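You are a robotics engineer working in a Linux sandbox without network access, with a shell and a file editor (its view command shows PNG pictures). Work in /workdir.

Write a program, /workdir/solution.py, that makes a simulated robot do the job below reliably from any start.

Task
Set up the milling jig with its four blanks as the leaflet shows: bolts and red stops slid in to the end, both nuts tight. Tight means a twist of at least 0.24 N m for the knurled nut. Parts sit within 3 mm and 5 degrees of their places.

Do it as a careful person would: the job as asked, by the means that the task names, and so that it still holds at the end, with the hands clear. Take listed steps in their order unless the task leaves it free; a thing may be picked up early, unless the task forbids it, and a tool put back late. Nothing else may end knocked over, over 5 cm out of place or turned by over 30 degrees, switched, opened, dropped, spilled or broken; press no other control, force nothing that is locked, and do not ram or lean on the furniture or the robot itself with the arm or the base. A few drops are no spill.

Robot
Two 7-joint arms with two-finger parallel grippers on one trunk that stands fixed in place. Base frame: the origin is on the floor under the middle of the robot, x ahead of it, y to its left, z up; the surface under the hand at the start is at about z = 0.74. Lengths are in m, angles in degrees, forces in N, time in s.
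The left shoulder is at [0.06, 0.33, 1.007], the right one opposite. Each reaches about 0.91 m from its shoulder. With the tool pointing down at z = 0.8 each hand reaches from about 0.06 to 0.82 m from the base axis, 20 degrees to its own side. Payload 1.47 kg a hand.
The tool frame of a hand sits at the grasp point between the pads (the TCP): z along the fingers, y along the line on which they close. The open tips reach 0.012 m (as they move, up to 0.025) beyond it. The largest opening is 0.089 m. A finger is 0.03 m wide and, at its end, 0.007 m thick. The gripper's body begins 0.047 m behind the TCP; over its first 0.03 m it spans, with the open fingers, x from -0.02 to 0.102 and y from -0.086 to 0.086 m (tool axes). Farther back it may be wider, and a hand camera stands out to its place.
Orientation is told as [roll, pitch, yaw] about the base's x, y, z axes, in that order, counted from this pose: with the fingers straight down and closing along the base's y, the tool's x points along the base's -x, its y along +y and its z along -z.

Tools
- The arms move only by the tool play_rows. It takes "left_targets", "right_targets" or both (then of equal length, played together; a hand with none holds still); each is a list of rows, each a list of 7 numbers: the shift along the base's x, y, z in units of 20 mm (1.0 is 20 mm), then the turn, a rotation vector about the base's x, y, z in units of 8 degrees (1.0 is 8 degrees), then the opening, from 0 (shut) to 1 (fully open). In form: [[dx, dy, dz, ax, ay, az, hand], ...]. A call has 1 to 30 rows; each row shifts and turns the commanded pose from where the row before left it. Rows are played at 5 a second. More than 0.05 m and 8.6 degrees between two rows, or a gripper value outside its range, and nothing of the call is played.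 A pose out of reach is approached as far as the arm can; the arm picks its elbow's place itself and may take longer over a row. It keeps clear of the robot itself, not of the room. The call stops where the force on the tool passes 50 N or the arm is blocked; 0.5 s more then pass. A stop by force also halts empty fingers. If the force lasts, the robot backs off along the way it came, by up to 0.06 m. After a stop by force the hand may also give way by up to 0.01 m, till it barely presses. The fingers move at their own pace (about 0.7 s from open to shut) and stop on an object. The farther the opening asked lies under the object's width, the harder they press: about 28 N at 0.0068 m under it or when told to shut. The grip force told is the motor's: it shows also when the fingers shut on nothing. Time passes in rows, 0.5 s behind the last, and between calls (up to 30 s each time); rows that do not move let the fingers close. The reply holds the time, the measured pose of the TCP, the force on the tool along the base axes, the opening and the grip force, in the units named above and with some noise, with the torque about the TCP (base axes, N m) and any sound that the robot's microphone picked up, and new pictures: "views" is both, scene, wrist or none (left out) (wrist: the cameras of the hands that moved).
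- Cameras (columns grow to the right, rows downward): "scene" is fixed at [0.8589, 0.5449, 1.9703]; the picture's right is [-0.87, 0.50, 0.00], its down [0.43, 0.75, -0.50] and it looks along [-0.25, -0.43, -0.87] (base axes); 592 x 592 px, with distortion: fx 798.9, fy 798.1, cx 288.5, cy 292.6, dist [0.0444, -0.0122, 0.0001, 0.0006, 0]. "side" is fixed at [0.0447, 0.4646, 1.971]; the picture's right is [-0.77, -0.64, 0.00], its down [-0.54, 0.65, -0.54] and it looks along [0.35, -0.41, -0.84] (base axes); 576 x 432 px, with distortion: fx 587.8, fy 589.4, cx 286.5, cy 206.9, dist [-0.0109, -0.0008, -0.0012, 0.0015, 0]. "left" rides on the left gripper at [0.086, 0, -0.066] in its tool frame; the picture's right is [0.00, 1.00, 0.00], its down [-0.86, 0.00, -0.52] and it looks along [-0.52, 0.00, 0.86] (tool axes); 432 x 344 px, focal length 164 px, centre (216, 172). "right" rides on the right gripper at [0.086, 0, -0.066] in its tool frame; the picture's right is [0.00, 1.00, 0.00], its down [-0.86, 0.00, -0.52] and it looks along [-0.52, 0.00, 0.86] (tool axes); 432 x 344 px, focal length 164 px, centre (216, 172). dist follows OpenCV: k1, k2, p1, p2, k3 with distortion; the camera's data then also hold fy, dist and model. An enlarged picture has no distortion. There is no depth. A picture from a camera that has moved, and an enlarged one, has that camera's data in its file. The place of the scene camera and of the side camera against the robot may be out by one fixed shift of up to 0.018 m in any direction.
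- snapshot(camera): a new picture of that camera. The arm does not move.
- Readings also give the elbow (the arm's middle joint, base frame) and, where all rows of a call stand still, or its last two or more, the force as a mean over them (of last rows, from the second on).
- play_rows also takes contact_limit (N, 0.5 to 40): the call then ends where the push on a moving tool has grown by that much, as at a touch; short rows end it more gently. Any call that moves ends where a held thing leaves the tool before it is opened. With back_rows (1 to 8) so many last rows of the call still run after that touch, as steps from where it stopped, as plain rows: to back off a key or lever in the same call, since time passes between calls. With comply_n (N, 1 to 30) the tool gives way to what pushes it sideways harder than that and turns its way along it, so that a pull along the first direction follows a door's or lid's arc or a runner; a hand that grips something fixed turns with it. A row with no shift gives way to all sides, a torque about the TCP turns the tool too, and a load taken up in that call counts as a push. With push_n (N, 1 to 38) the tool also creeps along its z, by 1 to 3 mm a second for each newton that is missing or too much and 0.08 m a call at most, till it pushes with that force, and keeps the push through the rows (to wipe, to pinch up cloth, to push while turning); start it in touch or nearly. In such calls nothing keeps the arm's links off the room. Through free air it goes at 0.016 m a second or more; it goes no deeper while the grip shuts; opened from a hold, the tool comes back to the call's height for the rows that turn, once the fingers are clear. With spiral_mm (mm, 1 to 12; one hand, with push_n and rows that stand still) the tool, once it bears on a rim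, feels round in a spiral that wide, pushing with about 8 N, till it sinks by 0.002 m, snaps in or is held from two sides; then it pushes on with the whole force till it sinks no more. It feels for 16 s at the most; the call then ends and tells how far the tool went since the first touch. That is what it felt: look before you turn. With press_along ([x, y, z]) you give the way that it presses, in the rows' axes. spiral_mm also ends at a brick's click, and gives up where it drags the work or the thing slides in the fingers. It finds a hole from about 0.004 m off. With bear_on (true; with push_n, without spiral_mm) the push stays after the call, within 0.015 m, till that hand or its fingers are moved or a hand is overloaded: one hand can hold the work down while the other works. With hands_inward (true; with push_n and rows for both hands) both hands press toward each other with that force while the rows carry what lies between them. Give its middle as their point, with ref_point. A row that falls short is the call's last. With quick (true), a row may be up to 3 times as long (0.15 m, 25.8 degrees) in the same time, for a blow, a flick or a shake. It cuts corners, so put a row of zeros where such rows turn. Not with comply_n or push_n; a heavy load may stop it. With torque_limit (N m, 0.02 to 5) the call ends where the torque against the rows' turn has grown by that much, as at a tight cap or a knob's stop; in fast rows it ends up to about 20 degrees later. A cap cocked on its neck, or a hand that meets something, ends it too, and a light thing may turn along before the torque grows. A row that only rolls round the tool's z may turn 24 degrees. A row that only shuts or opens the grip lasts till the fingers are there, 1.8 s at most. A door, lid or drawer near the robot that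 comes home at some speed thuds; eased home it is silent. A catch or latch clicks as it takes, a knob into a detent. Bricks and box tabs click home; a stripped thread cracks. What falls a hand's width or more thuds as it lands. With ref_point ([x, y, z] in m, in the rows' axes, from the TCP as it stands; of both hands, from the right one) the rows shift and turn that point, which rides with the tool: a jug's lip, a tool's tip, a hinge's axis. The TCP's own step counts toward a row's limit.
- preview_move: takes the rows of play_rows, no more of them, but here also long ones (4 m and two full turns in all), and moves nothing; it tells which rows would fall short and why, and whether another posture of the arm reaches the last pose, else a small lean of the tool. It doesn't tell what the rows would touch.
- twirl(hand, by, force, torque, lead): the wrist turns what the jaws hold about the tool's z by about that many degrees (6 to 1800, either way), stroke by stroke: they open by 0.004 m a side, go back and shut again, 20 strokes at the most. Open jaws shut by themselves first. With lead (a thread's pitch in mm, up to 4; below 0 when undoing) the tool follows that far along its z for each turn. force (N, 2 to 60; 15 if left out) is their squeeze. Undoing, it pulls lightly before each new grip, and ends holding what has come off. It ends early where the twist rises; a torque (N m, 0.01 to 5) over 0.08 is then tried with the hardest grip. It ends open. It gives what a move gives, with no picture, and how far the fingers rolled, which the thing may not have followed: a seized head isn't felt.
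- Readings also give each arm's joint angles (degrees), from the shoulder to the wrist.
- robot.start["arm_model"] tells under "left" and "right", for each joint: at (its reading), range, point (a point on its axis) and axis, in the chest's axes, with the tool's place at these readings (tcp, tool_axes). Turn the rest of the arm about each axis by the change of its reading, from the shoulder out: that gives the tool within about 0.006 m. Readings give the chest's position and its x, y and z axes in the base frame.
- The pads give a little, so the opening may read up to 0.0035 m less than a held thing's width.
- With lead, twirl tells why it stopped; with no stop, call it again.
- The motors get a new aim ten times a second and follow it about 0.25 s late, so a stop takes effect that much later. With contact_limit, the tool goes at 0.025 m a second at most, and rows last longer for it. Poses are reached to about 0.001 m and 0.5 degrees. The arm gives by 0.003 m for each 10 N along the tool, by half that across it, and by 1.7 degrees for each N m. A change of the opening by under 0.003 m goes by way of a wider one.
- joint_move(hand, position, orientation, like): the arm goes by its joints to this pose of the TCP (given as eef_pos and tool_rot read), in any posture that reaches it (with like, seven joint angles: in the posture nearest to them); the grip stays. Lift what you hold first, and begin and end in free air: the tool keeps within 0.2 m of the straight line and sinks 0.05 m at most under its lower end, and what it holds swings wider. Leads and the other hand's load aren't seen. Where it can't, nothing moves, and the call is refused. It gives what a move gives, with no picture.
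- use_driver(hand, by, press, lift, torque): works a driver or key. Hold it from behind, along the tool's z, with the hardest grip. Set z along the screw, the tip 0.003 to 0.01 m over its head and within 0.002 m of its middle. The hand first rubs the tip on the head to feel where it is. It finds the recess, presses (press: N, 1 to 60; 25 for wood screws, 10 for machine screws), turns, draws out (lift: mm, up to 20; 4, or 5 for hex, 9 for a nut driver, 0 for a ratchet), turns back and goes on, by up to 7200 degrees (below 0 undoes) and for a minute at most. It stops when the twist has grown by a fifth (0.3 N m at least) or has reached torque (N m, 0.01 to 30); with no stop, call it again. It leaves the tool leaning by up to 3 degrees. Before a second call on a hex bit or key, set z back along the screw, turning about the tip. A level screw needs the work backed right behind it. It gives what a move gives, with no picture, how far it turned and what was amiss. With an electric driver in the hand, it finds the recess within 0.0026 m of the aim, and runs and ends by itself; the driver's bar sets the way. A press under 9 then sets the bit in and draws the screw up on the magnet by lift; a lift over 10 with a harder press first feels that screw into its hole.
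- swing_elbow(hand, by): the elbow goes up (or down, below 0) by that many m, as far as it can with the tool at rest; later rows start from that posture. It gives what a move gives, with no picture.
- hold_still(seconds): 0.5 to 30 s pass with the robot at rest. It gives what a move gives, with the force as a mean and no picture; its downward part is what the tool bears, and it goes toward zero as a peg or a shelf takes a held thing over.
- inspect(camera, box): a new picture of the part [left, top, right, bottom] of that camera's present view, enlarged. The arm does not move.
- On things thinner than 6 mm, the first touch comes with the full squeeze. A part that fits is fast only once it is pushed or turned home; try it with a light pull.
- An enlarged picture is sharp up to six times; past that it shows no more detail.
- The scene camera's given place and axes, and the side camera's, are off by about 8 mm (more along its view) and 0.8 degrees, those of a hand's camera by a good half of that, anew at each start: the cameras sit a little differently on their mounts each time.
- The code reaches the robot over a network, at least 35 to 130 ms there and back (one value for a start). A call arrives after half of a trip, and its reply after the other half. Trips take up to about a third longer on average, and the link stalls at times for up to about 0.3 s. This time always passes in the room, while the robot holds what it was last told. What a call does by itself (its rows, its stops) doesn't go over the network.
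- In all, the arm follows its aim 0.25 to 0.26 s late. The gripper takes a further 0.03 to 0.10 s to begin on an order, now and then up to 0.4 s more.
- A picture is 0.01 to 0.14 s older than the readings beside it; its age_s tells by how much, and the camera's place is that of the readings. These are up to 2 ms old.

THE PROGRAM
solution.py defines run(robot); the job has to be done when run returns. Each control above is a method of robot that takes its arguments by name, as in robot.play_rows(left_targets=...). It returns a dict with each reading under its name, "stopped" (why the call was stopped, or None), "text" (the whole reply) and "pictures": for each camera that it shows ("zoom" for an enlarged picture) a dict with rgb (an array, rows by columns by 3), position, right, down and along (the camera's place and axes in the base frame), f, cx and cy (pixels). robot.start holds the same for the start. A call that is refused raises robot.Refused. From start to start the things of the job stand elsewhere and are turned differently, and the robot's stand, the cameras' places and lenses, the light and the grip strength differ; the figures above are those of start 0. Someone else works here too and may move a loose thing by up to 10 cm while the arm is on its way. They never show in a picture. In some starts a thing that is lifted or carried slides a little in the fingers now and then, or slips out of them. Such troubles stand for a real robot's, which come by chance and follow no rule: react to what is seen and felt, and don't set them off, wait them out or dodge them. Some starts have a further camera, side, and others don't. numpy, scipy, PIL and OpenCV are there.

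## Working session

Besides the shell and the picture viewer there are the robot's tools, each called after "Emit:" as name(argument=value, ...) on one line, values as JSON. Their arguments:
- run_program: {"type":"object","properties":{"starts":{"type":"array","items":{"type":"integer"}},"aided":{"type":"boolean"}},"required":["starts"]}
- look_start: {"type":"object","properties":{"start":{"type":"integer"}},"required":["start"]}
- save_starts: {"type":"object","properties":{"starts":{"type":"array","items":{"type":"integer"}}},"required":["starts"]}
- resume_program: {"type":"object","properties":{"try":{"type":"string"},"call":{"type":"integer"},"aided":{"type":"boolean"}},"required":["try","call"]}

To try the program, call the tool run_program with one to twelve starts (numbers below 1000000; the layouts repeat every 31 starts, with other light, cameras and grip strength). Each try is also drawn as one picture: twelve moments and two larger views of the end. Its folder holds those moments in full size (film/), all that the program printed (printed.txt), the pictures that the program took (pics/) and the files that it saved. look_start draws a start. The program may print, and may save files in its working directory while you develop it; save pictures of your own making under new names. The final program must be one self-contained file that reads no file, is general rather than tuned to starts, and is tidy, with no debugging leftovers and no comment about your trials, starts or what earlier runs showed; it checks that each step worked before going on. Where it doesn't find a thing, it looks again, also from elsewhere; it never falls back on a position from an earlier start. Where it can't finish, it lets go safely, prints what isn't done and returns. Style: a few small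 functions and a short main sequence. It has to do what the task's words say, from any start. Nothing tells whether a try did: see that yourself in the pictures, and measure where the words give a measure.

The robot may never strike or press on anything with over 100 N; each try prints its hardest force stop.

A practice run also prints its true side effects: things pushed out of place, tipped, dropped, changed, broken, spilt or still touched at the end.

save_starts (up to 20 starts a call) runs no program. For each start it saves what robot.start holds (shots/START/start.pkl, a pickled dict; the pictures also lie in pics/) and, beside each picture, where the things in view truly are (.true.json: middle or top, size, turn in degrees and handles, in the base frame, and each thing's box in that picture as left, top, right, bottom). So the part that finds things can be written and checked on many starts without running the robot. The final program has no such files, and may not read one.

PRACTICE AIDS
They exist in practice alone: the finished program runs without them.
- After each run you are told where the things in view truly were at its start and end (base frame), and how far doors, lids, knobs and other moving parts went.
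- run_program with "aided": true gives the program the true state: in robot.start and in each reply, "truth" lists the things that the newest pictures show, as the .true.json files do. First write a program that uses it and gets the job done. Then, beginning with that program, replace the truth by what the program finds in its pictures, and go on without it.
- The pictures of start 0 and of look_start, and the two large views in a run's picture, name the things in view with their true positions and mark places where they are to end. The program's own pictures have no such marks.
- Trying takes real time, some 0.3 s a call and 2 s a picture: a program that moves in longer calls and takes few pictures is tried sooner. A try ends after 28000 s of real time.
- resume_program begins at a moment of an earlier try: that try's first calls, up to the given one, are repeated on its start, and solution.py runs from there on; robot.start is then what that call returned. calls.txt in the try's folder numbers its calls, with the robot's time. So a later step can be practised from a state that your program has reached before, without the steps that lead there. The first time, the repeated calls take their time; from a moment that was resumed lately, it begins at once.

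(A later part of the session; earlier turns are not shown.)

```bash
cd /workdir; cat build.sh; wc -l src/*; grep -n "def " src/f_act.py src/g_main.py
```

```text
#!/bin/bash
# ./build.sh [state.pkl] -> dev solution ; ./build.sh final -> clean solution
cd /workdir
if [ "$1" = final ]; then
  cat src/[a-h]_*.py | grep -v '# DBG$' > solution.py
else
  cat src/[a-h]_*.py dev/logs.py > solution.py
  [ -n "$1" ] && python -c "print('RESUME =',repr(open('$1','rb').read()))" >> solution.py
  [ -n "$2" ] && echo "LIMIT = $2" >> solution.py
fi
python -c "import ast;ast.parse(open('solution.py').read())"; wc solution.py
  318 src/a_shapes.py
  306 src/b_vision.py
  222 src/c_arm.py
  133 src/d_bench.py
  409 src/e_plan.py
  474 src/f_act.py
  192 src/g_main.py
 2054 total
src/f_act.py:12:def clear_over(arm, pose):
src/f_act.py:17:def cross(bench, goal):
src/f_act.py:29:def travel(bench, goal):
src/f_act.py:35:def reset_posture(bench):
src/f_act.py:45:def call_on(bench, arm):
src/f_act.py:54:def send_home(bench):
src/f_act.py:59:def look_from(bench, spot, winding):
src/f_act.py:70:def look_closely(bench, point, radius, windings):
src/f_act.py:79:def examine(bench, thing, gone=()):
src/f_act.py:86:def rummage(bench, point):
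src/f_act.py:103:def scan(bench):
src/f_act.py:105:    def wanted(shape):
src/f_act.py:120:def measure(bench, part, flips=(0,)):
src/f_act.py:131:def approach(bench, plan):
src/f_act.py:155:def grasp_part(plan):
src/f_act.py:172:def take(bench, plan):
src/f_act.py:178:def load_pose(arm, view):
src/f_act.py:180:    def tilted(pitches):
src/f_act.py:206:def has_slid(grasp, pose, allowed=4):
src/f_act.py:211:def check_load(plan, view, allowed=4):
src/f_act.py:220:def look_at_load(arm):
src/f_act.py:224:def sight(bench, plan):
src/f_act.py:247:def slide_in(arm, entry, end):
src/f_act.py:274:def lower_in(arm, entry, end):
src/f_act.py:298:def twirl(arm, by, torque):
src/f_act.py:309:def start_nut(arm, entry, end):
src/f_act.py:320:def let_go(bench):
src/f_act.py:327:def mount(bench, plan):
src/f_act.py:341:def set_down(bench, plan):
src/f_act.py:358:def set_down_by_touch(bench):
src/f_act.py:371:def reach_for(bench, arm, tool, opening):
src/f_act.py:378:def stop_near(bench, seat):
src/f_act.py:382:def push_home(bench, stop):
src/f_act.py:397:def shove(bench, plan, stroke):
src/f_act.py:409:def at_nut(bench, nut):
src/f_act.py:420:def run_down(bench, nut):
src/f_act.py:428:def loosen(bench, nut):
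src/f_act.py:433:def tighten(bench, nut):
src/f_act.py:443:def secure(bench, nut):
src/f_act.py:456:def misfit(seat, pose, allowed):
src/f_act.py:463:def sits_right(bench, seat, allowed=0.003):
src/g_main.py:5:def sweep(arm, x):
src/g_main.py:15:def close_ups(arm, jig):
src/g_main.py:24:def get_bearings(bench, arm, earlier):
src/g_main.py:44:def survey(bench):
src/g_main.py:59:def look_around(bench):
src/g_main.py:75:def trouble_in(step, *arguments):
src/g_main.py:85:def release(bench):
src/g_main.py:89:def free_hand(bench):
src/g_main.py:102:def recover(bench, again):
src/g_main.py:110:def dislodge(bench, part):
src/g_main.py:119:def next_move(bench, seat, wanted):
src/g_main.py:135:def fill(bench, seat):
src/g_main.py:160:def persist(bench, seat):
src/g_main.py:173:def park(bench):
src/g_main.py:181:def run(robot):
```

```bash
cd /workdir; cat src/f_act.py
```

```text
# ---------------------------------------------------------------- handling

TORQUES = np.linspace(0.335, 0.265, 8)      # N m, for a nut; less each time, as a weak grip slips
PITCH = 1.5         # mm, of its thread
THREAD = 0.008      # it stands this far over its seat where its thread begins
RUN_DOWN = 1700     # once started, it is still loose after this turn
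BOLT_PLAY = (-0.003, -0.0009), (0.0007, 0.0009)     # the least and most that a bolt's end can be off in x and y


def clear_over(arm, pose):
    """The pose above this one in which the fingers and their load clear the parts."""
    return arm.within_reach(overhead(pose, max(HANG, -(arm.load.skin @ pose[2, :3]).min() if arm.load else 0)))


def cross(bench, goal):
    """Go up and across to over a pose, passing in front of the leaflet."""
    arm = bench.arm
    up, over = clear_over(arm, arm.pose), clear_over(arm, goal)
    stops = [arm.pose]
    for pose in (up, in_front(up, bench.jig), in_front(over, bench.jig), over):
        if norm(pose - stops[-1]) > 0.004:
            stops.append(pose)
    if len(stops) > 1:
        arm.move(*stops[1:])


def travel(bench, goal):
    cross(bench, goal)
    bench.arm.reach(clear_over(bench.arm, goal))
    bench.arm.reach(goal)


def reset_posture(bench):
    """Lift the hand well clear, and undo the drift of the arm's elbow."""
    arm = bench.arm
    level = tool_at(*in_front(arm.pose, bench.jig)[:3, 3], angles(arm.pose @ DOWN)[0])
    goal = arm.within_reach(overhead(level, 0.1), 0.03)
    arm.move(arm.within_reach(overhead(arm.pose, 0.1)), goal)
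    if arm.pose[2, 3] > TABLE + CRUISE + 0.05:
        arm.take_posture(goal)


def call_on(bench, arm):
    """Send the other arm home, and give this one a good posture."""
    if bench.arm is not arm:
        send_home(bench)
        bench.arm = arm
    if abs(arm.read("joint angles")[2]) > 50:
        reset_posture(bench)


def send_home(bench):
    travel(bench, bench.arm.home)
    call_on(bench, bench.arm)


def look_from(bench, spot, winding):
    """Bring a hand over a spot of the table, or as near to it as it gets."""
    arm = bench.arm if bench.arm.side * spot[1, 3] > -0.1 else bench.arms[bench.arm.side > 0]
    pose = in_front(tool_at(max(0.34, spot[0, 3]), spot[1, 3], 0.93, arm.bearing(spot) + winding), bench.jig)
    while arm.slack(pose) < 0.015:
        pose = at(*(np.array([0.45, 0.3 * arm.side]) - pose[:2, 3]) * 0.05) @ pose
    call_on(bench, arm)
    cross(bench, pose)
    arm.move(pose)


def look_closely(bench, point, radius, windings):
    """Enlarged pictures of a point from these sides."""
    views = []
    for winding in sorted(windings, key=lambda winding: abs(winding - bench.arm.winding(bench.arm.pose))):
        look_from(bench, at(*point), winding)
        views.append(bench.arm.look_at(point, radius))
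    return views


def examine(bench, thing, gone=()):
    """Look closely at a sighted part, and note it; the answer is whether it is there."""
    views = look_closely(bench, thing.middle, max(0.06, 0.85 * thing.shape.height), (100, 260))
    score, thing = recognise(views, thing, bench.things(*gone))
    return score > 0.4 and bench.note(thing, gone)


def rummage(bench, point):
    """Look near a point for missing parts that lie or lean on other things, and confirm them from new sides."""
    views = look_closely(bench, point, 0.085, (100, 180, 260))
    for shape in filter(bench.missing, PARTS):
        known = bench.things()
        part = Thing(shape, locate_anyhow(views, shape, point, known))
        log("   rummage", shape.name, point, part.middle, round(tilt(part.pose)), [quality([v], shape, part.pose, known) for v in views])  # DBG
        if bench.could_hold(part) and worst_quality(views, part, known) > 0.3:
            more = look_closely(bench, part.middle, 0.07, (140, 220))
            part.pose = refine(views + more, shape, part.pose, np.eye(6), known)
            log("   rummage again", part.middle, round(tilt(part.pose)), [quality([v], shape, part.pose, known) for v in views + more])  # DBG
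            for view in views + more: dump("rummage_" + shape.name, view, (shape, part.pose, known))  # DBG
            if worst_quality(more, part, known) > {BOLT: 0.36, LINER: 0.6}.get(shape, 0.45):
                log("   found", shape.name, "astray")  # DBG
                bench.loose.append(part)


def scan(bench):
    """Look from where the hand is for parts that are missing, or no longer where they were."""
    def wanted(shape):
        return bench.missing(shape) or any(part.shape is shape for part in gone)

    view = bench.arm.look()
    gone = [part for part in bench.loose if bench.has_gone(part, view)]
    log2("   gone", [(part.shape.name, part.pose[:2, 3]) for part in gone])  # DBG
    for shape in filter(wanted, PARTS):
        hints, tried = [hint for rest in shape.rests for hint in sightings([view], rest, bench.things(*gone))], []
        for _, thing in sorted(hints, key=lambda hint: -hint[0]):
            fresh = bench.is_free(thing, gone) and all(norm(thing.middle - other) > 0.03 for other in tried)
            if fresh and wanted(shape) and len(tried) < 3:
                tried.append(thing.middle)
                examine(bench, thing, gone)


def measure(bench, part, flips=(0,)):
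    """Look closely at a part that rests on something; the answer is its pose, or None."""
    view = bench.arm.look_at(part.middle, max(0.04, 0.7 * part.shape.height))
    others = bench.things(part)
    turns = [a + b for a in flips for b in range(-12, 13, 4)] if len(part.turns(6)) > 1 else [0]
    pose, score = locate([view], part.shape, part.pose, 0.01 if tilt(part.pose) > 20 else 0.006, turns, others)
    log("   measure", part.shape.name, (pose - part.pose)[:3, 3] * 1000, angles(inv(part.pose) @ pose)[0], score)  # DBG
    dump("measure_" + part.shape.name, view, (part.shape, pose, others))  # DBG
    return pose if score > 0.35 else None


def approach(bench, plan):
    """Bring the open fingers over a part, and make sure that it and its neighbours are as planned."""
    arm, part, before = plan.arm, plan.part, plan.part.pose
    call_on(bench, arm)
    arm.asked = plan.width + 2 * GAP - max(0, 0.003 - plan.room)
    travel(bench, clear_over(arm, plan.tool))
    scan(bench)
    if norm(part.pose - before) > 0.004:
        raise Trouble(f"a {part.shape.name} has been moved")
    call_on(bench, arm)
    travel(bench, clear_over(arm, plan.tool))
    if room(bench, arm, [before], plan.grasp, plan.width, obstacles(bench, before, part)) < plan.room - 0.003:
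        raise Trouble(f"something new stands beside a {part.shape.name}")
    arm.move(plan.hover(0.02))
    pose = measure(bench, part, (0, 180) if part.shape is STOP else (0,))
    if pose is None:
        bench.loose.remove(part)
        raise arm.failure(plan.tool, f"no longer finds a {part.shape.name} where it was")
    part.pose = pose
    space = room(bench, arm, [pose], plan.grasp, plan.width, obstacles(bench, pose, part))
    if norm(twist_between(before, pose)[3:]) > 0.5 or space < min(0.002, plan.room - 0.002):
        raise Trouble(f"the way to a {part.shape.name} is not as planned")


def grasp_part(plan):
    """Come down around a part and shut the fingers on it; a washer is so low that they go down to the table."""
    arm, part, name, tool = plan.arm, plan.part, plan.part.shape.name, plan.tool
    arm.reach(plan.hover(0.004))
    goal = raised(tool, -0.006 if part.shape is WASHER else 0)
    for _ in range(3):
        if arm.feel(arm.way_to(goal), 3) or norm(arm.way_to(goal)) < 0.002:
            break
    if arm.way_to(tool)[2] < -0.003:
        raise arm.failure(tool, f"met something on the way to a {name}")
    arm.grip(0)
    if abs(arm.opening - plan.width + 0.001) > 0.0035:
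        raise arm.failure(tool, f"missed a {name}")
    held = inv(arm.pose) @ part.pose
    arm.load, arm.width = Thing(part.shape, at(y=-(held @ plan.grasp)[1, 3]) @ held), plan.width


def take(bench, plan):
    approach(bench, plan)
    grasp_part(plan)
    bench.loose.remove(plan.part)


def load_pose(arm, view):
    """How the load sits in the fingers: as it was taken, slid along them, or also tilted; None if it isn't seen."""
    def tilted(pitches):
        return [pads @ at(pitch=side * pitch) @ inv(pads) @ pose
                for pose, pitch, side in product(slid, pitches, (1, -1))]

    shape, tool = arm.load.shape, arm.pose
    x, y, z = tool[:3, :3].T
    expected, pads, none = tool @ arm.load.pose, tool @ at(z=tip_depth(arm.width) - 0.008), np.zeros(3)
    spun = [expected @ at(yaw=turn) for turn in (range(-24, 25, 12) if shape is BOLT else [0])]
    slid = [pose @ at(z=-by) for pose in spun for by in ((0, 0.024, 0.048) if shape is BOLT else [0])]
    twists = [np.r_[x, none], np.r_[y, none]] + [np.r_[none, expected[:3, 2]]] * (shape is BOLT)
    fits, swing = [], [np.r_[z, none], np.r_[none, y]]
    for doubt, guesses, axes, span, more in ((0, spun, [x, y], 0.002, []),
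                                             (0.05, slid, [x, UP], 0.014, [np.r_[UP, none]]),
                                             (0.12, tilted(range(2, 24, 4)), [x, z], 0.014, swing),
                                             (0.16, tilted(range(26, 92, 4)), [x, z], 0.01, swing)):
        for guess in search([view], shape, guesses, axes, span, 0.001):
            pose = refine([view], shape, guess, np.array(twists + more))
            sideways = abs(x @ (pose @ inv(expected) @ pads - pads)[:3, 3])
            fits.append((quality([view], shape, pose) - doubt - 0.1 * ramp(sideways, 0.001, 0.003), pose))
            log2("      fit", doubt, (inv(tool) @ (pose - expected))[:3, 3] * 1000, angles(inv(expected) @ pose), fits[-1][0])  # DBG
    score, pose = max(fits, key=lambda fit: fit[0])
    log("   hold", shape.name, (inv(tool) @ (pose - expected))[:3, 3] * 1000, angles(inv(expected) @ pose), [max(f[0] for f in part) for part in np.array_split(np.array(fits, object), [min(3, len(spun)), 2 * min(3, len(spun)), 2 * min(3, len(spun)) + 3])])  # DBG
    dump("hold_" + shape.name, view, (shape, pose), (shape, expected))  # DBG
    return inv(tool) @ pose if score > 0.2 else None


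def has_slid(grasp, pose, allowed=4):
    """Whether a load at this pose in the tool frame has moved since its grasp, or tilted by more than is allowed."""
    return pose is None or norm((pose @ grasp)[:3, 3]) > 0.007 + allowed / 2000 or tilt(grasp @ pose) > allowed


def check_load(plan, view, allowed=4):
    """Measure how the load sits in the fingers, and make sure that the plan still suits it."""
    arm, pose = plan.arm, load_pose(plan.arm, view)
    if pose is not None:
        arm.load.pose = pose
    if has_slid(plan.grasp, pose, allowed):
        raise arm.failure(arm.pose, f"no longer holds a {arm.load.shape.name} as it took it")


def look_at_load(arm):
    return arm.look_at(apply(arm.pose, arm.load.middle), 0.06)


def sight(bench, plan):
    """Measure the load and its seat in one picture; the answer is how far the seat lies from where it was thought."""
    arm, seat = plan.arm, plan.seat
    load = Thing(arm.load.shape, arm.pose @ arm.load.pose)
    view = arm.look_at((load.middle + seat.entry[:3, 3]) / 2 - 0.01 * UP, 0.07)
    check_load(plan, view)
    load.pose = arm.pose @ arm.load.pose
    others = bench.things()[1:] + [load]
    jig = refine([view], JIG_TOP, bench.jig, SHIFT_AND_TURN, others, reaches=(7, 4, 3, 2))
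    shift = jig @ inv(bench.jig) if quality([view], JIG_TOP, jig, others) > 0.5 else np.eye(4)
    log("   jig", (shift @ seat.entry - seat.entry)[:3, 3] * 1000, angles(shift)[0], quality([view], JIG_TOP, jig, others))  # DBG
    items = [(load.shape, load.pose), (JIG_TOP, jig, others)]  # DBG
    if seat.shape in (CLAMP, WASHER, NUT):
        end = shift @ raised(seat.entry, -0.004)
        pose, score = locate([view], BOLT_END, end, 0.003, others=[load], step=0.0005)
        log("   bolt end", (pose - end)[:3, 3] * 1000, score)  # DBG
        items.append((BOLT_END, pose, [load]))  # DBG
        if score > 0.3:
            shift = at(*np.clip((pose - end)[:2, 3], *BOLT_PLAY)) @ shift
    dump("sight_" + seat.shape.name, view, *items)  # DBG
    return shift


def slide_in(arm, entry, end):
    """Set the load on the apron and push it along the slot.

    Where it meets the mouth, try beside that, unless it may have been shoved along the fingers.
    """
    arm.move(raised(entry, 0.006))
    if not arm.feel(-0.014 * UP, 2.5):
        return False
    log("   apron", arm.way_to(entry) * -1000)  # DBG
    along = (end - entry)[:3, 3] / apart(entry, end)
    across, press = np.cross(UP, along), -0.0012 * UP
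    for sidestep in arm.side * np.array([0.0004, 0.0009, 0, 0.0013, -0.0006]):    # the shoulder joint lags a little
        arm.regrip(press + across * (arm.way_to(end) @ across + sidestep))
        touched = arm.feel(along * (arm.way_to(end) @ along + 0.006), 7)
        log("   slid to", (arm.pose - end)[:3, 3] * 1000)  # DBG
        if touched and apart(arm.pose, end) < 0.004:
            return True
        shoved = apart(arm.pose, entry) > 0.008
        arm.feel(along * (arm.way_to(entry) @ along) - press, 20)
        if shoved:
            break
    if apart(arm.pose, entry) > 0.004:
        arm.load = None
        raise Trouble("a part is stuck in its slot")
    return False


def lower_in(arm, entry, end):
    """Lower the load into its hole, or over its bolt.

    Where it stays on the rim, push again, aim anew and then feel round, unless it has given way in the fingers.
    """
    for attempt in range(4):
        if attempt == 0:
            arm.move(entry)
        elif attempt == 2:
            arm.move(at(*(end - arm.pose)[:2, 3] * 0.6) @ entry)
        elif attempt == 3:
            arm.play([arm.row()] * 2, push_n=12, spiral_mm=3, press_along=[0, 0, -1])
            log("   SPIRAL to", (arm.pose - end)[:3, 3] * 1000)  # DBG
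        arm.feel(UP * (arm.way_to(end)[2] - 0.006), 12)
        log("   lowered to", (arm.pose - end)[:3, 3] * 1000)  # DBG
        down = arm.way_to(end)[2] > -0.002
        if down and apart(arm.pose, end) < 0.0035:
            return True
        if down or has_slid(inv(arm.load.pose), load_pose(arm, look_at_load(arm)), 6):
            break
    arm.feel(UP * arm.way_to(entry)[2], 20)
    return False


def twirl(arm, by, torque):
    """Turn a nut on its bolt, and the open hand back; the answer is whether the twist rose to this torque."""
    start, arm.load = arm.aim, None
    stopped = arm.call("twirl", hand=arm.name, by=by, force=15, torque=float(torque), lead=PITCH if by > 0 else -PITCH)
    if arm.opening < arm.width - 0.003:
        raise Trouble("a nut is not on its bolt")
    arm.grip(arm.width + 3 * GAP)
    arm.move(start)
    return "torque asked for" in (stopped or "")


def start_nut(arm, entry, end):
    """Set the nut on its bolt and turn it; a light pull tells whether the thread has taken."""
    nut = arm.load
    if not lower_in(arm, entry, raised(end, THREAD)):
        return False
    twirl(arm, 400, TORQUES[0])
    arm.load = nut
    arm.grip(0)
    return arm.feel(0.02 * UP, 5)


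def let_go(bench):
    arm = bench.arm
    arm.load = None
    arm.grip(arm.width + 2 * GAP)
    arm.move(clear_over(arm, raised(arm.pose, 0.03)))


def mount(bench, plan):
    """Bring the load into its seat."""
    arm, seat, turn = plan.arm, plan.seat, at(yaw=plan.turn)
    fit = {BOLT: slide_in, STOP: slide_in, NUT: start_nut}.get(seat.shape, lower_in)
    for _ in range(3):
        back = at(x=-0.025 if seat.shape is CLAMP else 0)
        travel(bench, raised(seat.entry @ turn @ inv(arm.load.pose) @ back, 0.065 if seat.shape is BOLT else 0.03))
        shift = sight(bench, plan)
        if fit(arm, *(shift @ pose @ turn @ inv(arm.load.pose) for pose in (seat.entry, seat.pose))):
            bench.mounted.append(seat)
            return let_go(bench)
    raise arm.failure(arm.pose, f"doesn't get a {seat.shape.name} into its place")


def set_down(bench, plan):
    """Set the load down on a free spot."""
    arm, part = plan.arm, Thing(plan.seat.shape, plan.seat.pose @ at(yaw=plan.turn))
    travel(bench, raised(part.pose @ inv(arm.load.pose), 0.035))
    check_load(plan, look_at_load(arm), 14)
    end = part.pose @ inv(arm.load.pose)
    arm.move(raised(end, 0.008))
    arm.feel(arm.way_to(raised(end, -0.008)), 4)
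    log("   set down", (arm.pose - end)[:3, 3] * 1000)  # DBG
    if arm.way_to(end)[2] < -0.006:
        bench.shunned.append(part)
        raise Trouble(f"a {part.shape.name} met something on its way down to the table")
    let_go(bench)
    if not examine(bench, part):
        raise Trouble(f"a {part.shape.name} isn't where it was set down")


def set_down_by_touch(bench):
    """Lower a load that can't be made out onto a free spot till it touches; it is then to be looked for again."""
    arm, points = bench.arm, np.vstack([thing.skin for thing in bench.things()])
    tools = [tool_at(*spot[:2, 3], TABLE + HANG, arm.bearing(spot) + 180)
             for spot in free_spots(bench, None, at(0.42, 0.3 * arm.side))[:40]]
    if not tools:
        raise Trouble(f"there is no free spot for the {arm.load.shape.name}")
    tool = max(tools, key=lambda tool: min(0.02, clearance(tool, arm.width, points)))
    travel(bench, raised(tool, 0.11))
    arm.feel(-0.115 * UP, 5)
    let_go(bench)


def reach_for(bench, arm, tool, opening):
    """Bring a hand with this opening to just over a pose."""
    call_on(bench, arm)
    arm.asked = opening
    travel(bench, raised(tool, 0.025))


def stop_near(bench, seat):
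    return min((other for other in bench.mounted if other.shape is STOP), key=lambda stop: apart(stop.pose, seat.pose))


def push_home(bench, stop):
    """Push a stop, and the bolt before it, to the end of their slot with the shut fingers."""
    plan, stroke = best_plan(bench, [Thing(STOP, stop.pose @ at(-0.033))], but=stop), 0.025 * stop.pose[:3, 0]
    if plan.room < 0:
        raise Trouble("no hand gets at a stop")
    arm, start = plan.arm, at(*-stroke) @ plan.tool
    reach_for(bench, arm, start, 0)
    pushed = not arm.feel(arm.way_to(start), 3) and not arm.feel(arm.way_to(plan.tool), 8) and arm.feel(stroke, 8)
    log("   pushed", (arm.pose - plan.tool)[:3, 3] * 1000)  # DBG
    back = at(*-0.4 * stroke) @ arm.pose
    arm.move(back, clear_over(arm, back))
    if not pushed:
        raise Trouble("a stop isn't where it was put")


def shove(bench, plan, stroke):
    """Push a part gently along; it is then to be looked for again."""
    arm = plan.arm
    reach_for(bench, arm, plan.hover(-0.02), 0)
    bench.loose.remove(plan.part)
    if not arm.feel(arm.way_to(plan.tool), 3):
        arm.feel(stroke, 5)
        arm.feel(0.005 * arm.way_to(plan.tool) / max(0.005, apart(arm.pose, plan.tool)), 5)
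    arm.move(clear_over(arm, arm.pose))
    raise arm.failure(plan.tool, f"could only push a {plan.part.shape.name}")


def at_nut(bench, nut):
    """Bring open fingers around a nut; the answer is their arm."""
    plan = best_plan(bench, [nut], styles=STYLES[:1])
    if plan.room < 0:
        raise Trouble("no hand gets at a nut")
    plan.arm.width = plan.width
    reach_for(bench, plan.arm, plan.tool, plan.width + 2 * GAP)
    plan.arm.move(plan.tool)
    return plan.arm


def run_down(bench, nut):
    """Run a nut down till it is nearly on its washer."""
    arm = at_nut(bench, nut)
    for _ in range(2):
        twirl(arm, RUN_DOWN / 2, TORQUES[-1])
    let_go(bench)


def loosen(bench, nut):
    twirl(at_nut(bench, nut), -120, 2 * TORQUES[0])
    let_go(bench)


def tighten(bench, nut):
    """Turn a nut till it is tight, and try the torque once more."""
    arm, tight = at_nut(bench, nut), 0
    for torque in TORQUES:
        tight += twirl(arm, 120 if tight else 600, torque)
        if tight == 2:
            return let_go(bench)
    raise Trouble("a nut doesn't get tight")


def secure(bench, nut):
    """Tighten a nut with its bolt and stop at the end of their slot; turning makes them creep back."""
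    stop = stop_near(bench, nut)
    for attempt in range(5):
        (loosen if attempt else run_down)(bench, nut)
        push_home(bench, stop)
        tighten(bench, nut)
        push_home(bench, stop)
        if sits_right(bench, stop, 0.0016 + 0.0002 * attempt):
            return
    raise Trouble("a stop doesn't stay at the end of its slot")


def misfit(seat, pose, allowed):
    """How far a part is from its seat, as a share of what is allowed."""
    turn = abs(angles(inv(seat.pose) @ pose)[0]) if seat.shape is CLAMP else 0
    play = 0.002 if seat.shape in (CLAMP, WASHER) else 0       # they go along with the loose bolt
    return max(apart(seat.pose, pose) / (allowed + play), turn / 5)


def sits_right(bench, seat, allowed=0.003):
    """Look whether a part sits right, from further sides if the first leaves a doubt."""
    arm, misfits = bench.arm, []
    for winding in (None, 240, 120):
        if winding:
            travel(bench, clear_over(arm, tool_at(*seat.pose[:3, 3], winding + arm.bearing(seat.pose))))
        pose = measure(bench, seat)
        if pose is not None:
            misfits.append(misfit(seat, pose, allowed))
            if misfits[-1] < 0.75:
                return True
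    return bool(misfits) and np.median(misfits) < 1
```

```bash
cd /workdir; cat src/g_main.py
```

```text
# ---------------------------------------------------------------- the job

def sweep(arm, x):
    """Wide pictures of an arm's half of the table, looking outward and then inward."""
    views = []
    for yaw, ahead, ys in ((90, 0.61, (0.05, 0.28, 0.5)), (270, 0.45, (0.5, 0.28, 0.05))):
        for y in ys:
            arm.move(tool_at(ahead + x, arm.side * y, 1.0, arm.side * yaw))
            views.append(arm.look())
    return views


def close_ups(arm, jig):
    """Pictures of the jig from three sides."""
    views, point = [], apply(jig, [-0.01, 0.08 * arm.side, PLATE])
    for yaw, lean in ((270, 0), (180, 15), (90, 0)):
        arm.move(aimed(point, arm.side * yaw, lean, 0.215))
        views.append(arm.look_at(point, 0.095))
    return views


def get_bearings(bench, arm, earlier):
    """Find the jig and calibrate an arm's camera on it; the answer is the earlier pictures and the new ones."""
    wide, jig, bench.arm = [], bench.jig, arm
    for x in (0, -0.08, 0.05):
        wide += sweep(arm, x)
        arm.mount, arm.unbias = np.eye(4), at(*-np.mean([view.bias for view in wide], axis=0))
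        if bench.jig is None:
            jig = find_jig(wide)
        if jig is not None:
            close = close_ups(arm, jig)
            arm.move(raised(arm.pose, 0.06))
            jig = calibrate(bench.arms, earlier + wide + close, jig)
            KEEP[arm.name], KEEP["cal" + arm.name] = wide, close  # DBG
            log("calibrated", arm.name, arm.mount[:3, 3] * 1000, angles(arm.mount), jig[:2, 3] * 1000, angles(jig)[0], [quality([view], JIG_TOP, jig) for view in close])  # DBG
            if worst_quality(close, Thing(JIG_TOP, jig), []) > 0.55:
                bench.jig = jig
                return earlier + wide + close
    raise Trouble(f"the {arm.name} camera doesn't find the jig")


def survey(bench):
    """Find the jig and all that stands around it."""
    left, right = bench.arms
    right.move(right.home)
    views = get_bearings(bench, left, [])
    left.move(left.home)
    views = [view for view in get_bearings(bench, right, views) if view.wide]
    pickle.dump(({k: [vdict(v) for v in vs] for k, vs in KEEP.items()}, bench.jig), open("views.pkl", "wb"))  # DBG
    bench.furniture = find_furniture(views, bench.jig)
    seen = [sighting for shape in PARTS for sighting in sightings(views, shape.rests[0], bench.things())]
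    for _, thing in sorted(seen, key=lambda sighting: -sighting[0]):
        bench.note(thing)
    log("missing", [(s.name, bench.missing(s)) for s in PARTS if bench.missing(s)])  # DBG


def look_around(bench):
    """Look from one place after another, the nearest first, till no part is missing."""
    here = bench.arm.pose
    spots = [bench.jig @ at(x, y) for x, y in product((-0.22, -0.07, 0.08), spaced(-0.5, 0.5, 0.17))]
    scan(bench)
    for spot in sorted(spots, key=lambda spot: apart(spot, here)):
        if not bench.complete and bench.searches < 3:
            look_from(bench, spot, 240 if bench.searches % 2 else 120)
            scan(bench)
    for point in bench.nooks(here)[:12]:
        if not bench.complete and bench.searches < 2:
            rummage(bench, point)
    bench.searches = 0 if bench.complete else bench.searches + 1
    log("missing", [(s.name, bench.missing(s)) for s in PARTS if bench.missing(s)])  # DBG


def trouble_in(step, *arguments):
    """Do a step; the answer is what went wrong, or None."""
    try:
        step(*arguments)
    except Trouble as trouble:
        print(f"Trouble: {trouble}")
        log("TROUBLE", trouble)  # DBG
        return trouble


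def release(bench):
    set_down(bench, plan_release(bench))


def free_hand(bench):
    """Set down what the hand holds, and lift it clear."""
    arm = bench.arm
    for step in (release, release, release, reset_posture, set_down_by_touch):
        if arm.load:
            trouble_in(step, bench)
    if arm.load:
        raise Trouble(f"a {arm.load.shape.name} can't be set down")
    if arm.asked == 0:
        arm.grip(min(FULL_OPENING, arm.opening + 2 * GAP))
    arm.move(arm.within_reach(overhead(arm.pose, 0.06)))


def recover(bench, again):
    """After a trouble: free the hand, and find what is missing."""
    free_hand(bench)
    if again:
        reset_posture(bench)
    look_around(bench)


def dislodge(bench, part):
    """Push a part that no hand can take into the open, if that can be done."""
    send_home(bench)
    push = plan_shove(bench, part)
    if push:
        log("PLAN shove", part.shape.name, push[0].arm.name, push[1], angles(push[0].tool @ DOWN), lowest(push[0].tool, 0)[0])  # DBG
        shove(bench, *push)


def next_move(bench, seat, wanted):
    """A plan for a toppled part, which is made with both arms at home, or else toward filling the seat."""
    for part in bench.loose:
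        if part.toppled:
            send_home(bench)
            plan = plan_recovery(bench, part)
            if plan:
                return plan
            dislodge(bench, part)
    plan = next_plan(bench, seat, wanted)
    if plan.room < -0.003:
        dislodge(bench, next(part for part in bench.loose if part.shape is seat.shape and not part.toppled))
        raise Trouble(f"no hand gets at a {seat.shape.name}")
    return plan


def fill(bench, seat):
    """Bring a part into its seat, setting aside what is in the way."""
    for wanted in WANTED:
        if seat in bench.mounted:
            break
        save_state(bench)  # DBG
        plan = next_move(bench, seat, wanted)
        log("PLAN", describe(plan), "" if plan.seat is seat else "ASIDE")  # DBG
        if plan.seat is seat and seat.shape is CLAMP:
            push_home(bench, stop_near(bench, seat))
        take(bench, plan)
        (mount if plan.seat is seat else set_down)(bench, plan)
    else:
        raise Trouble(f"there is no room for a {seat.shape.name}")
    if seat.shape is NUT:
        secure(bench, seat)
    if not sits_right(bench, seat):
        if seat.shape is STOP:
            push_home(bench, seat)
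        elif seat.shape not in (BOLT, NUT):     # it lifts off, so it is taken again like a loose part
            bench.mounted.remove(seat)
            bench.loose.append(Thing(seat.shape, seat.pose))
        raise Trouble(f"a {seat.shape.name} doesn't sit right")


def persist(bench, seat):
    """Fill a seat; after a trouble, recover and try again."""
    trouble = trouble_in(fill, bench, seat)
    for attempt in range(17):
        if trouble:
            trouble = trouble_in(recover, bench, attempt) or trouble_in(fill, bench, seat)
            KEEP["no"] = KEEP.get("no", 0) + 1 if str(trouble).startswith("no ") else 0  # DBG
            if KEEP["no"] > 2: break  # DBG
    if trouble:
        raise trouble
    bench.forget_troubles()


def park(bench):
    """Leave both hands empty and at home."""
    free_hand(bench)
    if trouble_in(send_home, bench):
        reset_posture(bench)
        send_home(bench)


def run(robot):
    bench = Bench(robot)
    try:
        survey(bench)
        for seat in seats(bench.jig):
            persist(bench, seat)
        print("The jig is set up.")
    except Trouble as trouble:
        left = [seat.shape.name for seat in seats(np.eye(4))[len(bench.mounted):]]
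        print(f"Not done, as {trouble}. Still to be mounted: {', '.join(left) or 'nothing'}.")
    if bench.jig is not None:
        trouble_in(park, bench)
```

```bash
cd /workdir; cat dev/nuts.sh; grep -n -E "PLAN|pushed|measure (stop|nut|clamp|bolt|washer)|TROUBLE|lowered|bolt end|slid" runs/039_start58/log.txt | cut -c1-170 | head -120
```

```text
for d in /workdir/runs/$1_start*; do echo -n "${d##*/}: "; awk '/PLAN.*nut/{f=1} f' $d/log.txt | grep -E "measure stop|measure nut|rolled|'by': -120|PLAN" | sed -E "s/.*measure stop \[ *([-0-9.]+) .*/S\1/; s/.*measure nut \[ *([-0-9.]+) .*/n\1/; s/.*rolled: ([-0-9]+).*/r\1/; s/.*'by': -120.*(TIGHT)?$/UNDO/; s/.*PLAN.*/|/" | cut -c1-5 | tr '\n' ' ' | sed -E 's/\| n[-0-9.]+ (r400)?/|/g; s/UNDO r-120/UNDO/g'; echo; done
140:   68   89   10 PLAN bolt   right room  7.0 from [ 0.738 -0.231] yaw -167 lean 12 w 10 shift 0 psi 185 -> [0.64 0.09] yaw  170 psi 134 
151:   85  104   11    measure bolt [ 0.3281 -0.5503  0.    ] 1.118 0.7622
188:  113  142   12    slid to [-0.1724 -0.2091 -0.2976]
193:  117  147   13    measure bolt [ 0.2471 -0.4622  0.    ] 5.282e-08 0.6999
195:  117  147   13 PLAN bolt   right room  7.0 from [ 0.801 -0.157] yaw -167 lean 24 w 10 shift 0 psi 180 -> [ 0.64 -0.09] yaw -170 psi 167 
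203:  123  155   13    measure bolt [0.6633 0.0808 0.    ] -5.006 0.6792
240:  150  192   15    slid to [-0.0444  0.9939 -0.7076]
245:  152  196   15    measure bolt [0.6951 0.9535 0.    ] -1.042e-07 0.5243
247:  152  197   16 PLAN stop   right room  4.1 from [ 0.625 -0.209] yaw -171 lean 12 w 11 shift 10 psi 177 -> [0.603 0.09 ] yaw -180 psi 141 
255:  158  203   16    measure stop [ 1.2694 -0.1366  0.    ] 0.2903 0.6495
288:  180  229   16    slid to [-0.0513 -0.1439 -1.4397]
293:  182  234   16    measure stop [0.8877 0.2222 0.    ] 1.682 0.5901
295:  182  234   17 PLAN stop   right room  7.0 from [ 0.713 -0.052] yaw  135 lean 24 w 16 shift 10 psi 112 -> [ 0.47 -0.08] yaw  -90 psi 238 ASIDE
303:  188  240   17    measure stop [-0.2441  0.0971  0.    ] 2.504 0.4871
346:  217  277   23 PLAN stop   right room  7.0 from [ 0.47  -0.079] yaw   -2 lean  0 w 11 shift 0 psi 326 -> [ 0.603 -0.09 ] yaw    0 psi 336 
354:  232  290   23    measure stop [0.5858 0.0309 0.    ] 0.2772 0.6949
387:  252  312   23    slid to [ 0.4958 -0.4146  0.316 ]
392:  256  316   23    measure stop [0.9333 0.5323 0.    ] 1.317 0.6478
394:  256  317   24 PLAN pin    right room  7.0 from [ 0.768 -0.338] yaw  180 lean 12 w 16 shift 0 psi 181 -> [0.6 0. ] yaw -150 psi 179 
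430:  280  345   24    lowered to [ 0.5438  0.1298 19.3604]
443:  285  351   24    lowered to [-0.2562 -0.2702 -0.5396]
450:  288  355   24 PLAN liner  right room  7.0 from [0.446 0.035] yaw -130 lean  0 w 44 shift 0 psi 187 -> [ 0.64  -0.135] yaw -130 psi 211 
488:  310  382   25    lowered to [ 0.5122 -0.0832 -0.4182]
495:  313  386   25 PLAN liner  left  room  7.0 from [0.527 0.322] yaw  170 lean  0 w 44 shift 0 psi 171 -> [ 0.64  -0.045] yaw  130 psi 163 
531:  338  415   26    lowered to [ 0.3339  0.4173 -0.8822]
538:  341  420   26 PLAN liner  left  room  7.0 from [0.609 0.241] yaw  150 lean  0 w 44 shift 0 psi 159 -> [0.64  0.045] yaw  130 psi 156 
574:  362  446   26    lowered to [ 0.6703 -0.062   0.1916]
581:  366  451   26 PLAN liner  left  room  7.0 from [0.673 0.429] yaw  160 lean  0 w 44 shift 0 psi 151 -> [0.64  0.135] yaw  130 psi 149 
617:  388  475   27    lowered to [ 1.3206  0.3833 -0.0884]
624:  391  480   27 PLAN blank  left  room  7.0 from [0.563 0.525] yaw  180 lean 12 w 58 shift 10 psi 158 -> [ 0.64  -0.135] yaw  110 psi 148 
660:  417  510   28    lowered to [ 1.0867  0.3838 -0.1507]
667:  422  515   28 PLAN blank  left  room  7.0 from [0.706 0.089] yaw  -50 lean  0 w 58 shift 5 psi 330 -> [ 0.64  -0.045] yaw  -50 psi 343 
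703:  447  544   28    lowered to [ 0.1702  0.2831 -0.3522]
710:  451  548   29 PLAN blank  left  room  7.0 from [0.747 0.211] yaw  110 lean 12 w 58 shift 0 psi 120 -> [0.64  0.045] yaw   90 psi 116 
746:  478  576   29    lowered to [ 0.2298 -0.0776 -0.5037]
753:  481  581   29 PLAN blank  left  room  7.0 from [0.801 0.347] yaw  160 lean 12 w 58 shift 0 psi 159 -> [0.64  0.135] yaw  140 psi 158 
789:  506  606   30    lowered to [ 1.169  -0.754  -0.3841]
796:  509  609   30 PLAN clamp  right room  7.0 from [ 0.698 -0.399] yaw -165 lean 12 w 72 shift 0 psi 201 -> [0.64 0.09] yaw -180 psi 144 
807:  524  625   30    pushed [13.0184 -0.4265 -0.0909]
819:  536  637   30    measure clamp [-0.3984 -0.0214  0.    ] -0.09245 0.8387
840:  546  650   30    bolt end [ 0.5266 -0.4419  0.    ] 0.5905
846:  550  656   30    lowered to [ 0.6687  0.5952 36.9394]
859:  553  661   30    lowered to [ 0.5687  1.0952 36.9394]
874:  559  670   31    lowered to [ 0.3687  0.0952 -1.1606]
879:  563  675   31    measure clamp [ 1.2536 -0.3827  0.    ] 0.2475 0.7416
881:  563  675   31 PLAN clamp  right room  7.0 from [ 0.425 -0.424] yaw -170 lean  0 w 72 shift 0 psi 205 -> [ 0.64 -0.09] yaw -180 psi 158 
892:  579  689   31    pushed [12.8439  0.7735 -0.4909]
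902:  587  698   31    measure clamp [-0.2999 -0.243   0.    ] 0.2128 0.8621
923:  596  710   31    bolt end [ 0.3288 -0.599   0.    ] 0.4991
929:  602  718   31    lowered to [ 0.7749  0.5979 -0.3289]
934:  605  723   31    measure clamp [0.8072 0.6031 0.    ] 0.1372 0.7677
936:  605  723   32 PLAN washer right room  7.0 from [ 0.56  -0.272] yaw -170 lean 12 w 25 shift 5 psi 183 -> [0.64 0.09] yaw -140 psi 184 
942:  610  728   32    measure washer [0.2008 0.1073 0.    ] 0 0.7566
963:  619  740   32    bolt end [0.7596 0.081  0.    ] 0.4779
969:  624  749   32    lowered to [ 0.4966 -0.8738 -1.5382]
974:  627  752   32    measure washer [ 1.9123 -0.2092  0.    ] -1.079e-18 0.7369
976:  627  752   32 PLAN washer right room  6.7 from [ 0.907 -0.268] yaw -160 lean 44 w 25 shift 10 psi 196 -> [ 0.64 -0.09] yaw -140 psi 198 
984:  637  764   32    measure washer [ 1.8579 -0.4369  0.    ] 0 0.7195
1005:  647  779   33    bolt end [-3. -3.  0.] 0
1011:  652  788   33    lowered to [ 0.4848  0.3664 -2.0155]
1016:  655  792   33    measure washer [1.5542 0.8114 0.    ] -1.079e-18 0.6332
1018:  655  792   33 PLAN nut    left  room  7.0 from [ 0.412 -0.211] yaw  120 lean  0 w 36 shift 0 psi 177 -> [0.64 0.09] yaw  160 psi 182 
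1031:  672  809   33    measure nut [0.0271 0.186  0.    ] 0 0.6552
1052:  681  821   33    bolt end [ 2.2978 -0.7167  0.    ] 0.401
1058:  686  827   33    lowered to [ 1.1976 -0.0743  0.7789]
1105:  861 1021   33    pushed [ 9.0184 -1.1265  0.2996]
1140:  924 1084   33    pushed [ 7.8184  0.2735 -0.2004]
1143:  926 1087   33    measure stop [-2.2876 -0.121   0.    ] 0.0341 0.6714
1147:  933 1093   34    measure stop [-2.6599 -0.2145  0.    ] 1.05 0.6175
1151:  937 1097   34    measure stop [-2.1037 -0.2729  0.    ] -0.7466 0.6279
1179:  977 1138   34    pushed [ 8.3184 -0.1265  0.0996]
1214: 1040 1192   34    pushed [ 8.0184 -0.4265 -0.3004]
1217: 1042 1194   34    measure stop [-1.7909 -0.3168  0.    ] -1.22 0.6905
1221: 1048 1199   34    measure stop [-2.5313 -0.0141  0.    ] 0.522 0.5883
1225: 1053 1202   34    measure stop [-1.9763 -0.9597  0.    ] -4.073 0.6249
1253: 1093 1228   34    pushed [ 8.1184 -0.4265  0.9996]
1288: 1164 1280   34    pushed [ 8.0184 -1.3265  1.0996]
1291: 1166 1282   34    measure stop [-2.1685 -0.4448  0.    ] -1.295 0.6886
1295: 1173 1286   35    measure stop [-2.4973  0.0476  0.    ] 0.6983 0.619
1299: 1177 1288   35    measure stop [-1.96  -0.825  0.   ] -3.983 0.629
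1327: 1218 1319   35    pushed [ 8.1184 -1.0265  0.2996]
1362: 1280 1370   35    pushed [8.2184 0.4735 0.6996]
1365: 1282 1372   35    measure stop [-1.9373 -1.4368  0.    ] -2.767 0.6222
1369: 1289 1376   35    measure stop [-2.5958 -0.4163  0.    ] 1.351 0.6158
1373: 1293 1379   35    measure stop [-2.0135 -0.1651  0.    ] -0.2476 0.6285
1401: 1334 1409   35    pushed [ 8.0184 -0.5265 -0.4004]
1436: 1394 1450   35    pushed [ 8.3184 -0.3265 -0.0004]
1439: 1396 1452   36    measure stop [-2.0104 -1.1916  0.    ] -2.118 0.6396
1443: 1403 1456   36    measure stop [-2.6035 -0.2092  0.    ] 1.381 0.6207
1447: 1407 1458   36    measure stop [-2.2488 -1.124   0.    ] -3.166 0.6364
1449: 1407 1458   36 TROUBLE a stop doesn't stay at the end of its slot
1488: 1462 1495   36    pushed [ 8.3184  0.1735 -0.3004]
1523: 1520 1531   36    pushed [7.9184 0.2735 1.6996]
1526: 1521 1533   36    measure stop [-2.0037 -0.267   0.    ] 1.174 0.6501
1530: 1528 1536   36    measure stop [-2.7902 -0.3223  0.    ] 1.352 0.6183
1534: 1532 1538   36    measure stop [-1.8922 -0.3805  0.    ] -0.5902 0.6216
1562: 1572 1565   36    pushed [ 8.7184 -0.5265 -0.4004]
1597: 1636 1609   36    pushed [8.2184 0.4735 0.1996]
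1600: 1637 1610   37    measure stop [-2.7516 -0.745   0.    ] -1.922 0.5687
1604: 1644 1614   37    measure stop [-2.3799 -0.0538  0.    ] 1.357 0.6019
1608: 1648 1616   37    measure stop [-2.0149 -1.1307  0.    ] -3.51 0.6243
1636: 1689 1642   37    pushed [ 8.2184 -0.7265 -0.8004]
1671: 1760 1693   37    pushed [ 8.4184 -0.9265  1.9996]
1674: 1762 1696   37    measure stop [-2.8353 -1.2711  0.    ] -2.192 0.6104
1678: 1768 1699   37    measure stop [-2.4982 -0.1871  0.    ] 1.324 0.6198
1682: 1773 1703   37    measure stop [-1.8013 -0.456   0.    ] -0.3624 0.621
1710: 1813 1733   37    pushed [ 8.3184 -0.2265  0.5996]
1745: 1886 1789   37    pushed [ 8.2184  0.4735 -0.3004]
1748: 1888 1792   38    measure stop [-1.9477  0.6366  0.    ] 1.893 0.6057
1752: 1894 1796   38    measure stop [-2.5756 -0.3289  0.    ] 1.407 0.6182
1756: 1898 1798   38    measure stop [-1.8501 -0.6602  0.    ] -0.4871 0.6229
1758: 1898 1799   38    measure nut [-1.9164  0.4739  0.    ] -1.079e-18 0.5684
1760: 1898 1799   38 PLAN nut    right room  7.0 from [ 0.513 -0.172] yaw    0 lean  0 w 36 shift 0 psi 341 -> [ 0.64 -0.09] yaw    0 psi 338 
1770: 1909 1806   38    measure nut [ 0.3175 -0.3449  0.    ] 0 0.5271
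1791: 1917 1814   38    bolt end [0.9534 0.8151 0.    ] 0.4674
1797: 1922 1818   38    lowered to [ 0.9827 -0.1545  1.123 ]
1844: 2096 1939   38    pushed [10.0439 -0.5265 -1.0004]
1879: 2159 1988   39    pushed [ 9.7439  0.2735 -0.8004]
1882: 2161 1990   39    measure stop [-0.2152  0.2399  0.    ] -0.9159 0.6579
1884: 2161 1990   39    measure nut [-3.  5.  0.] -1.079e-18 0
```

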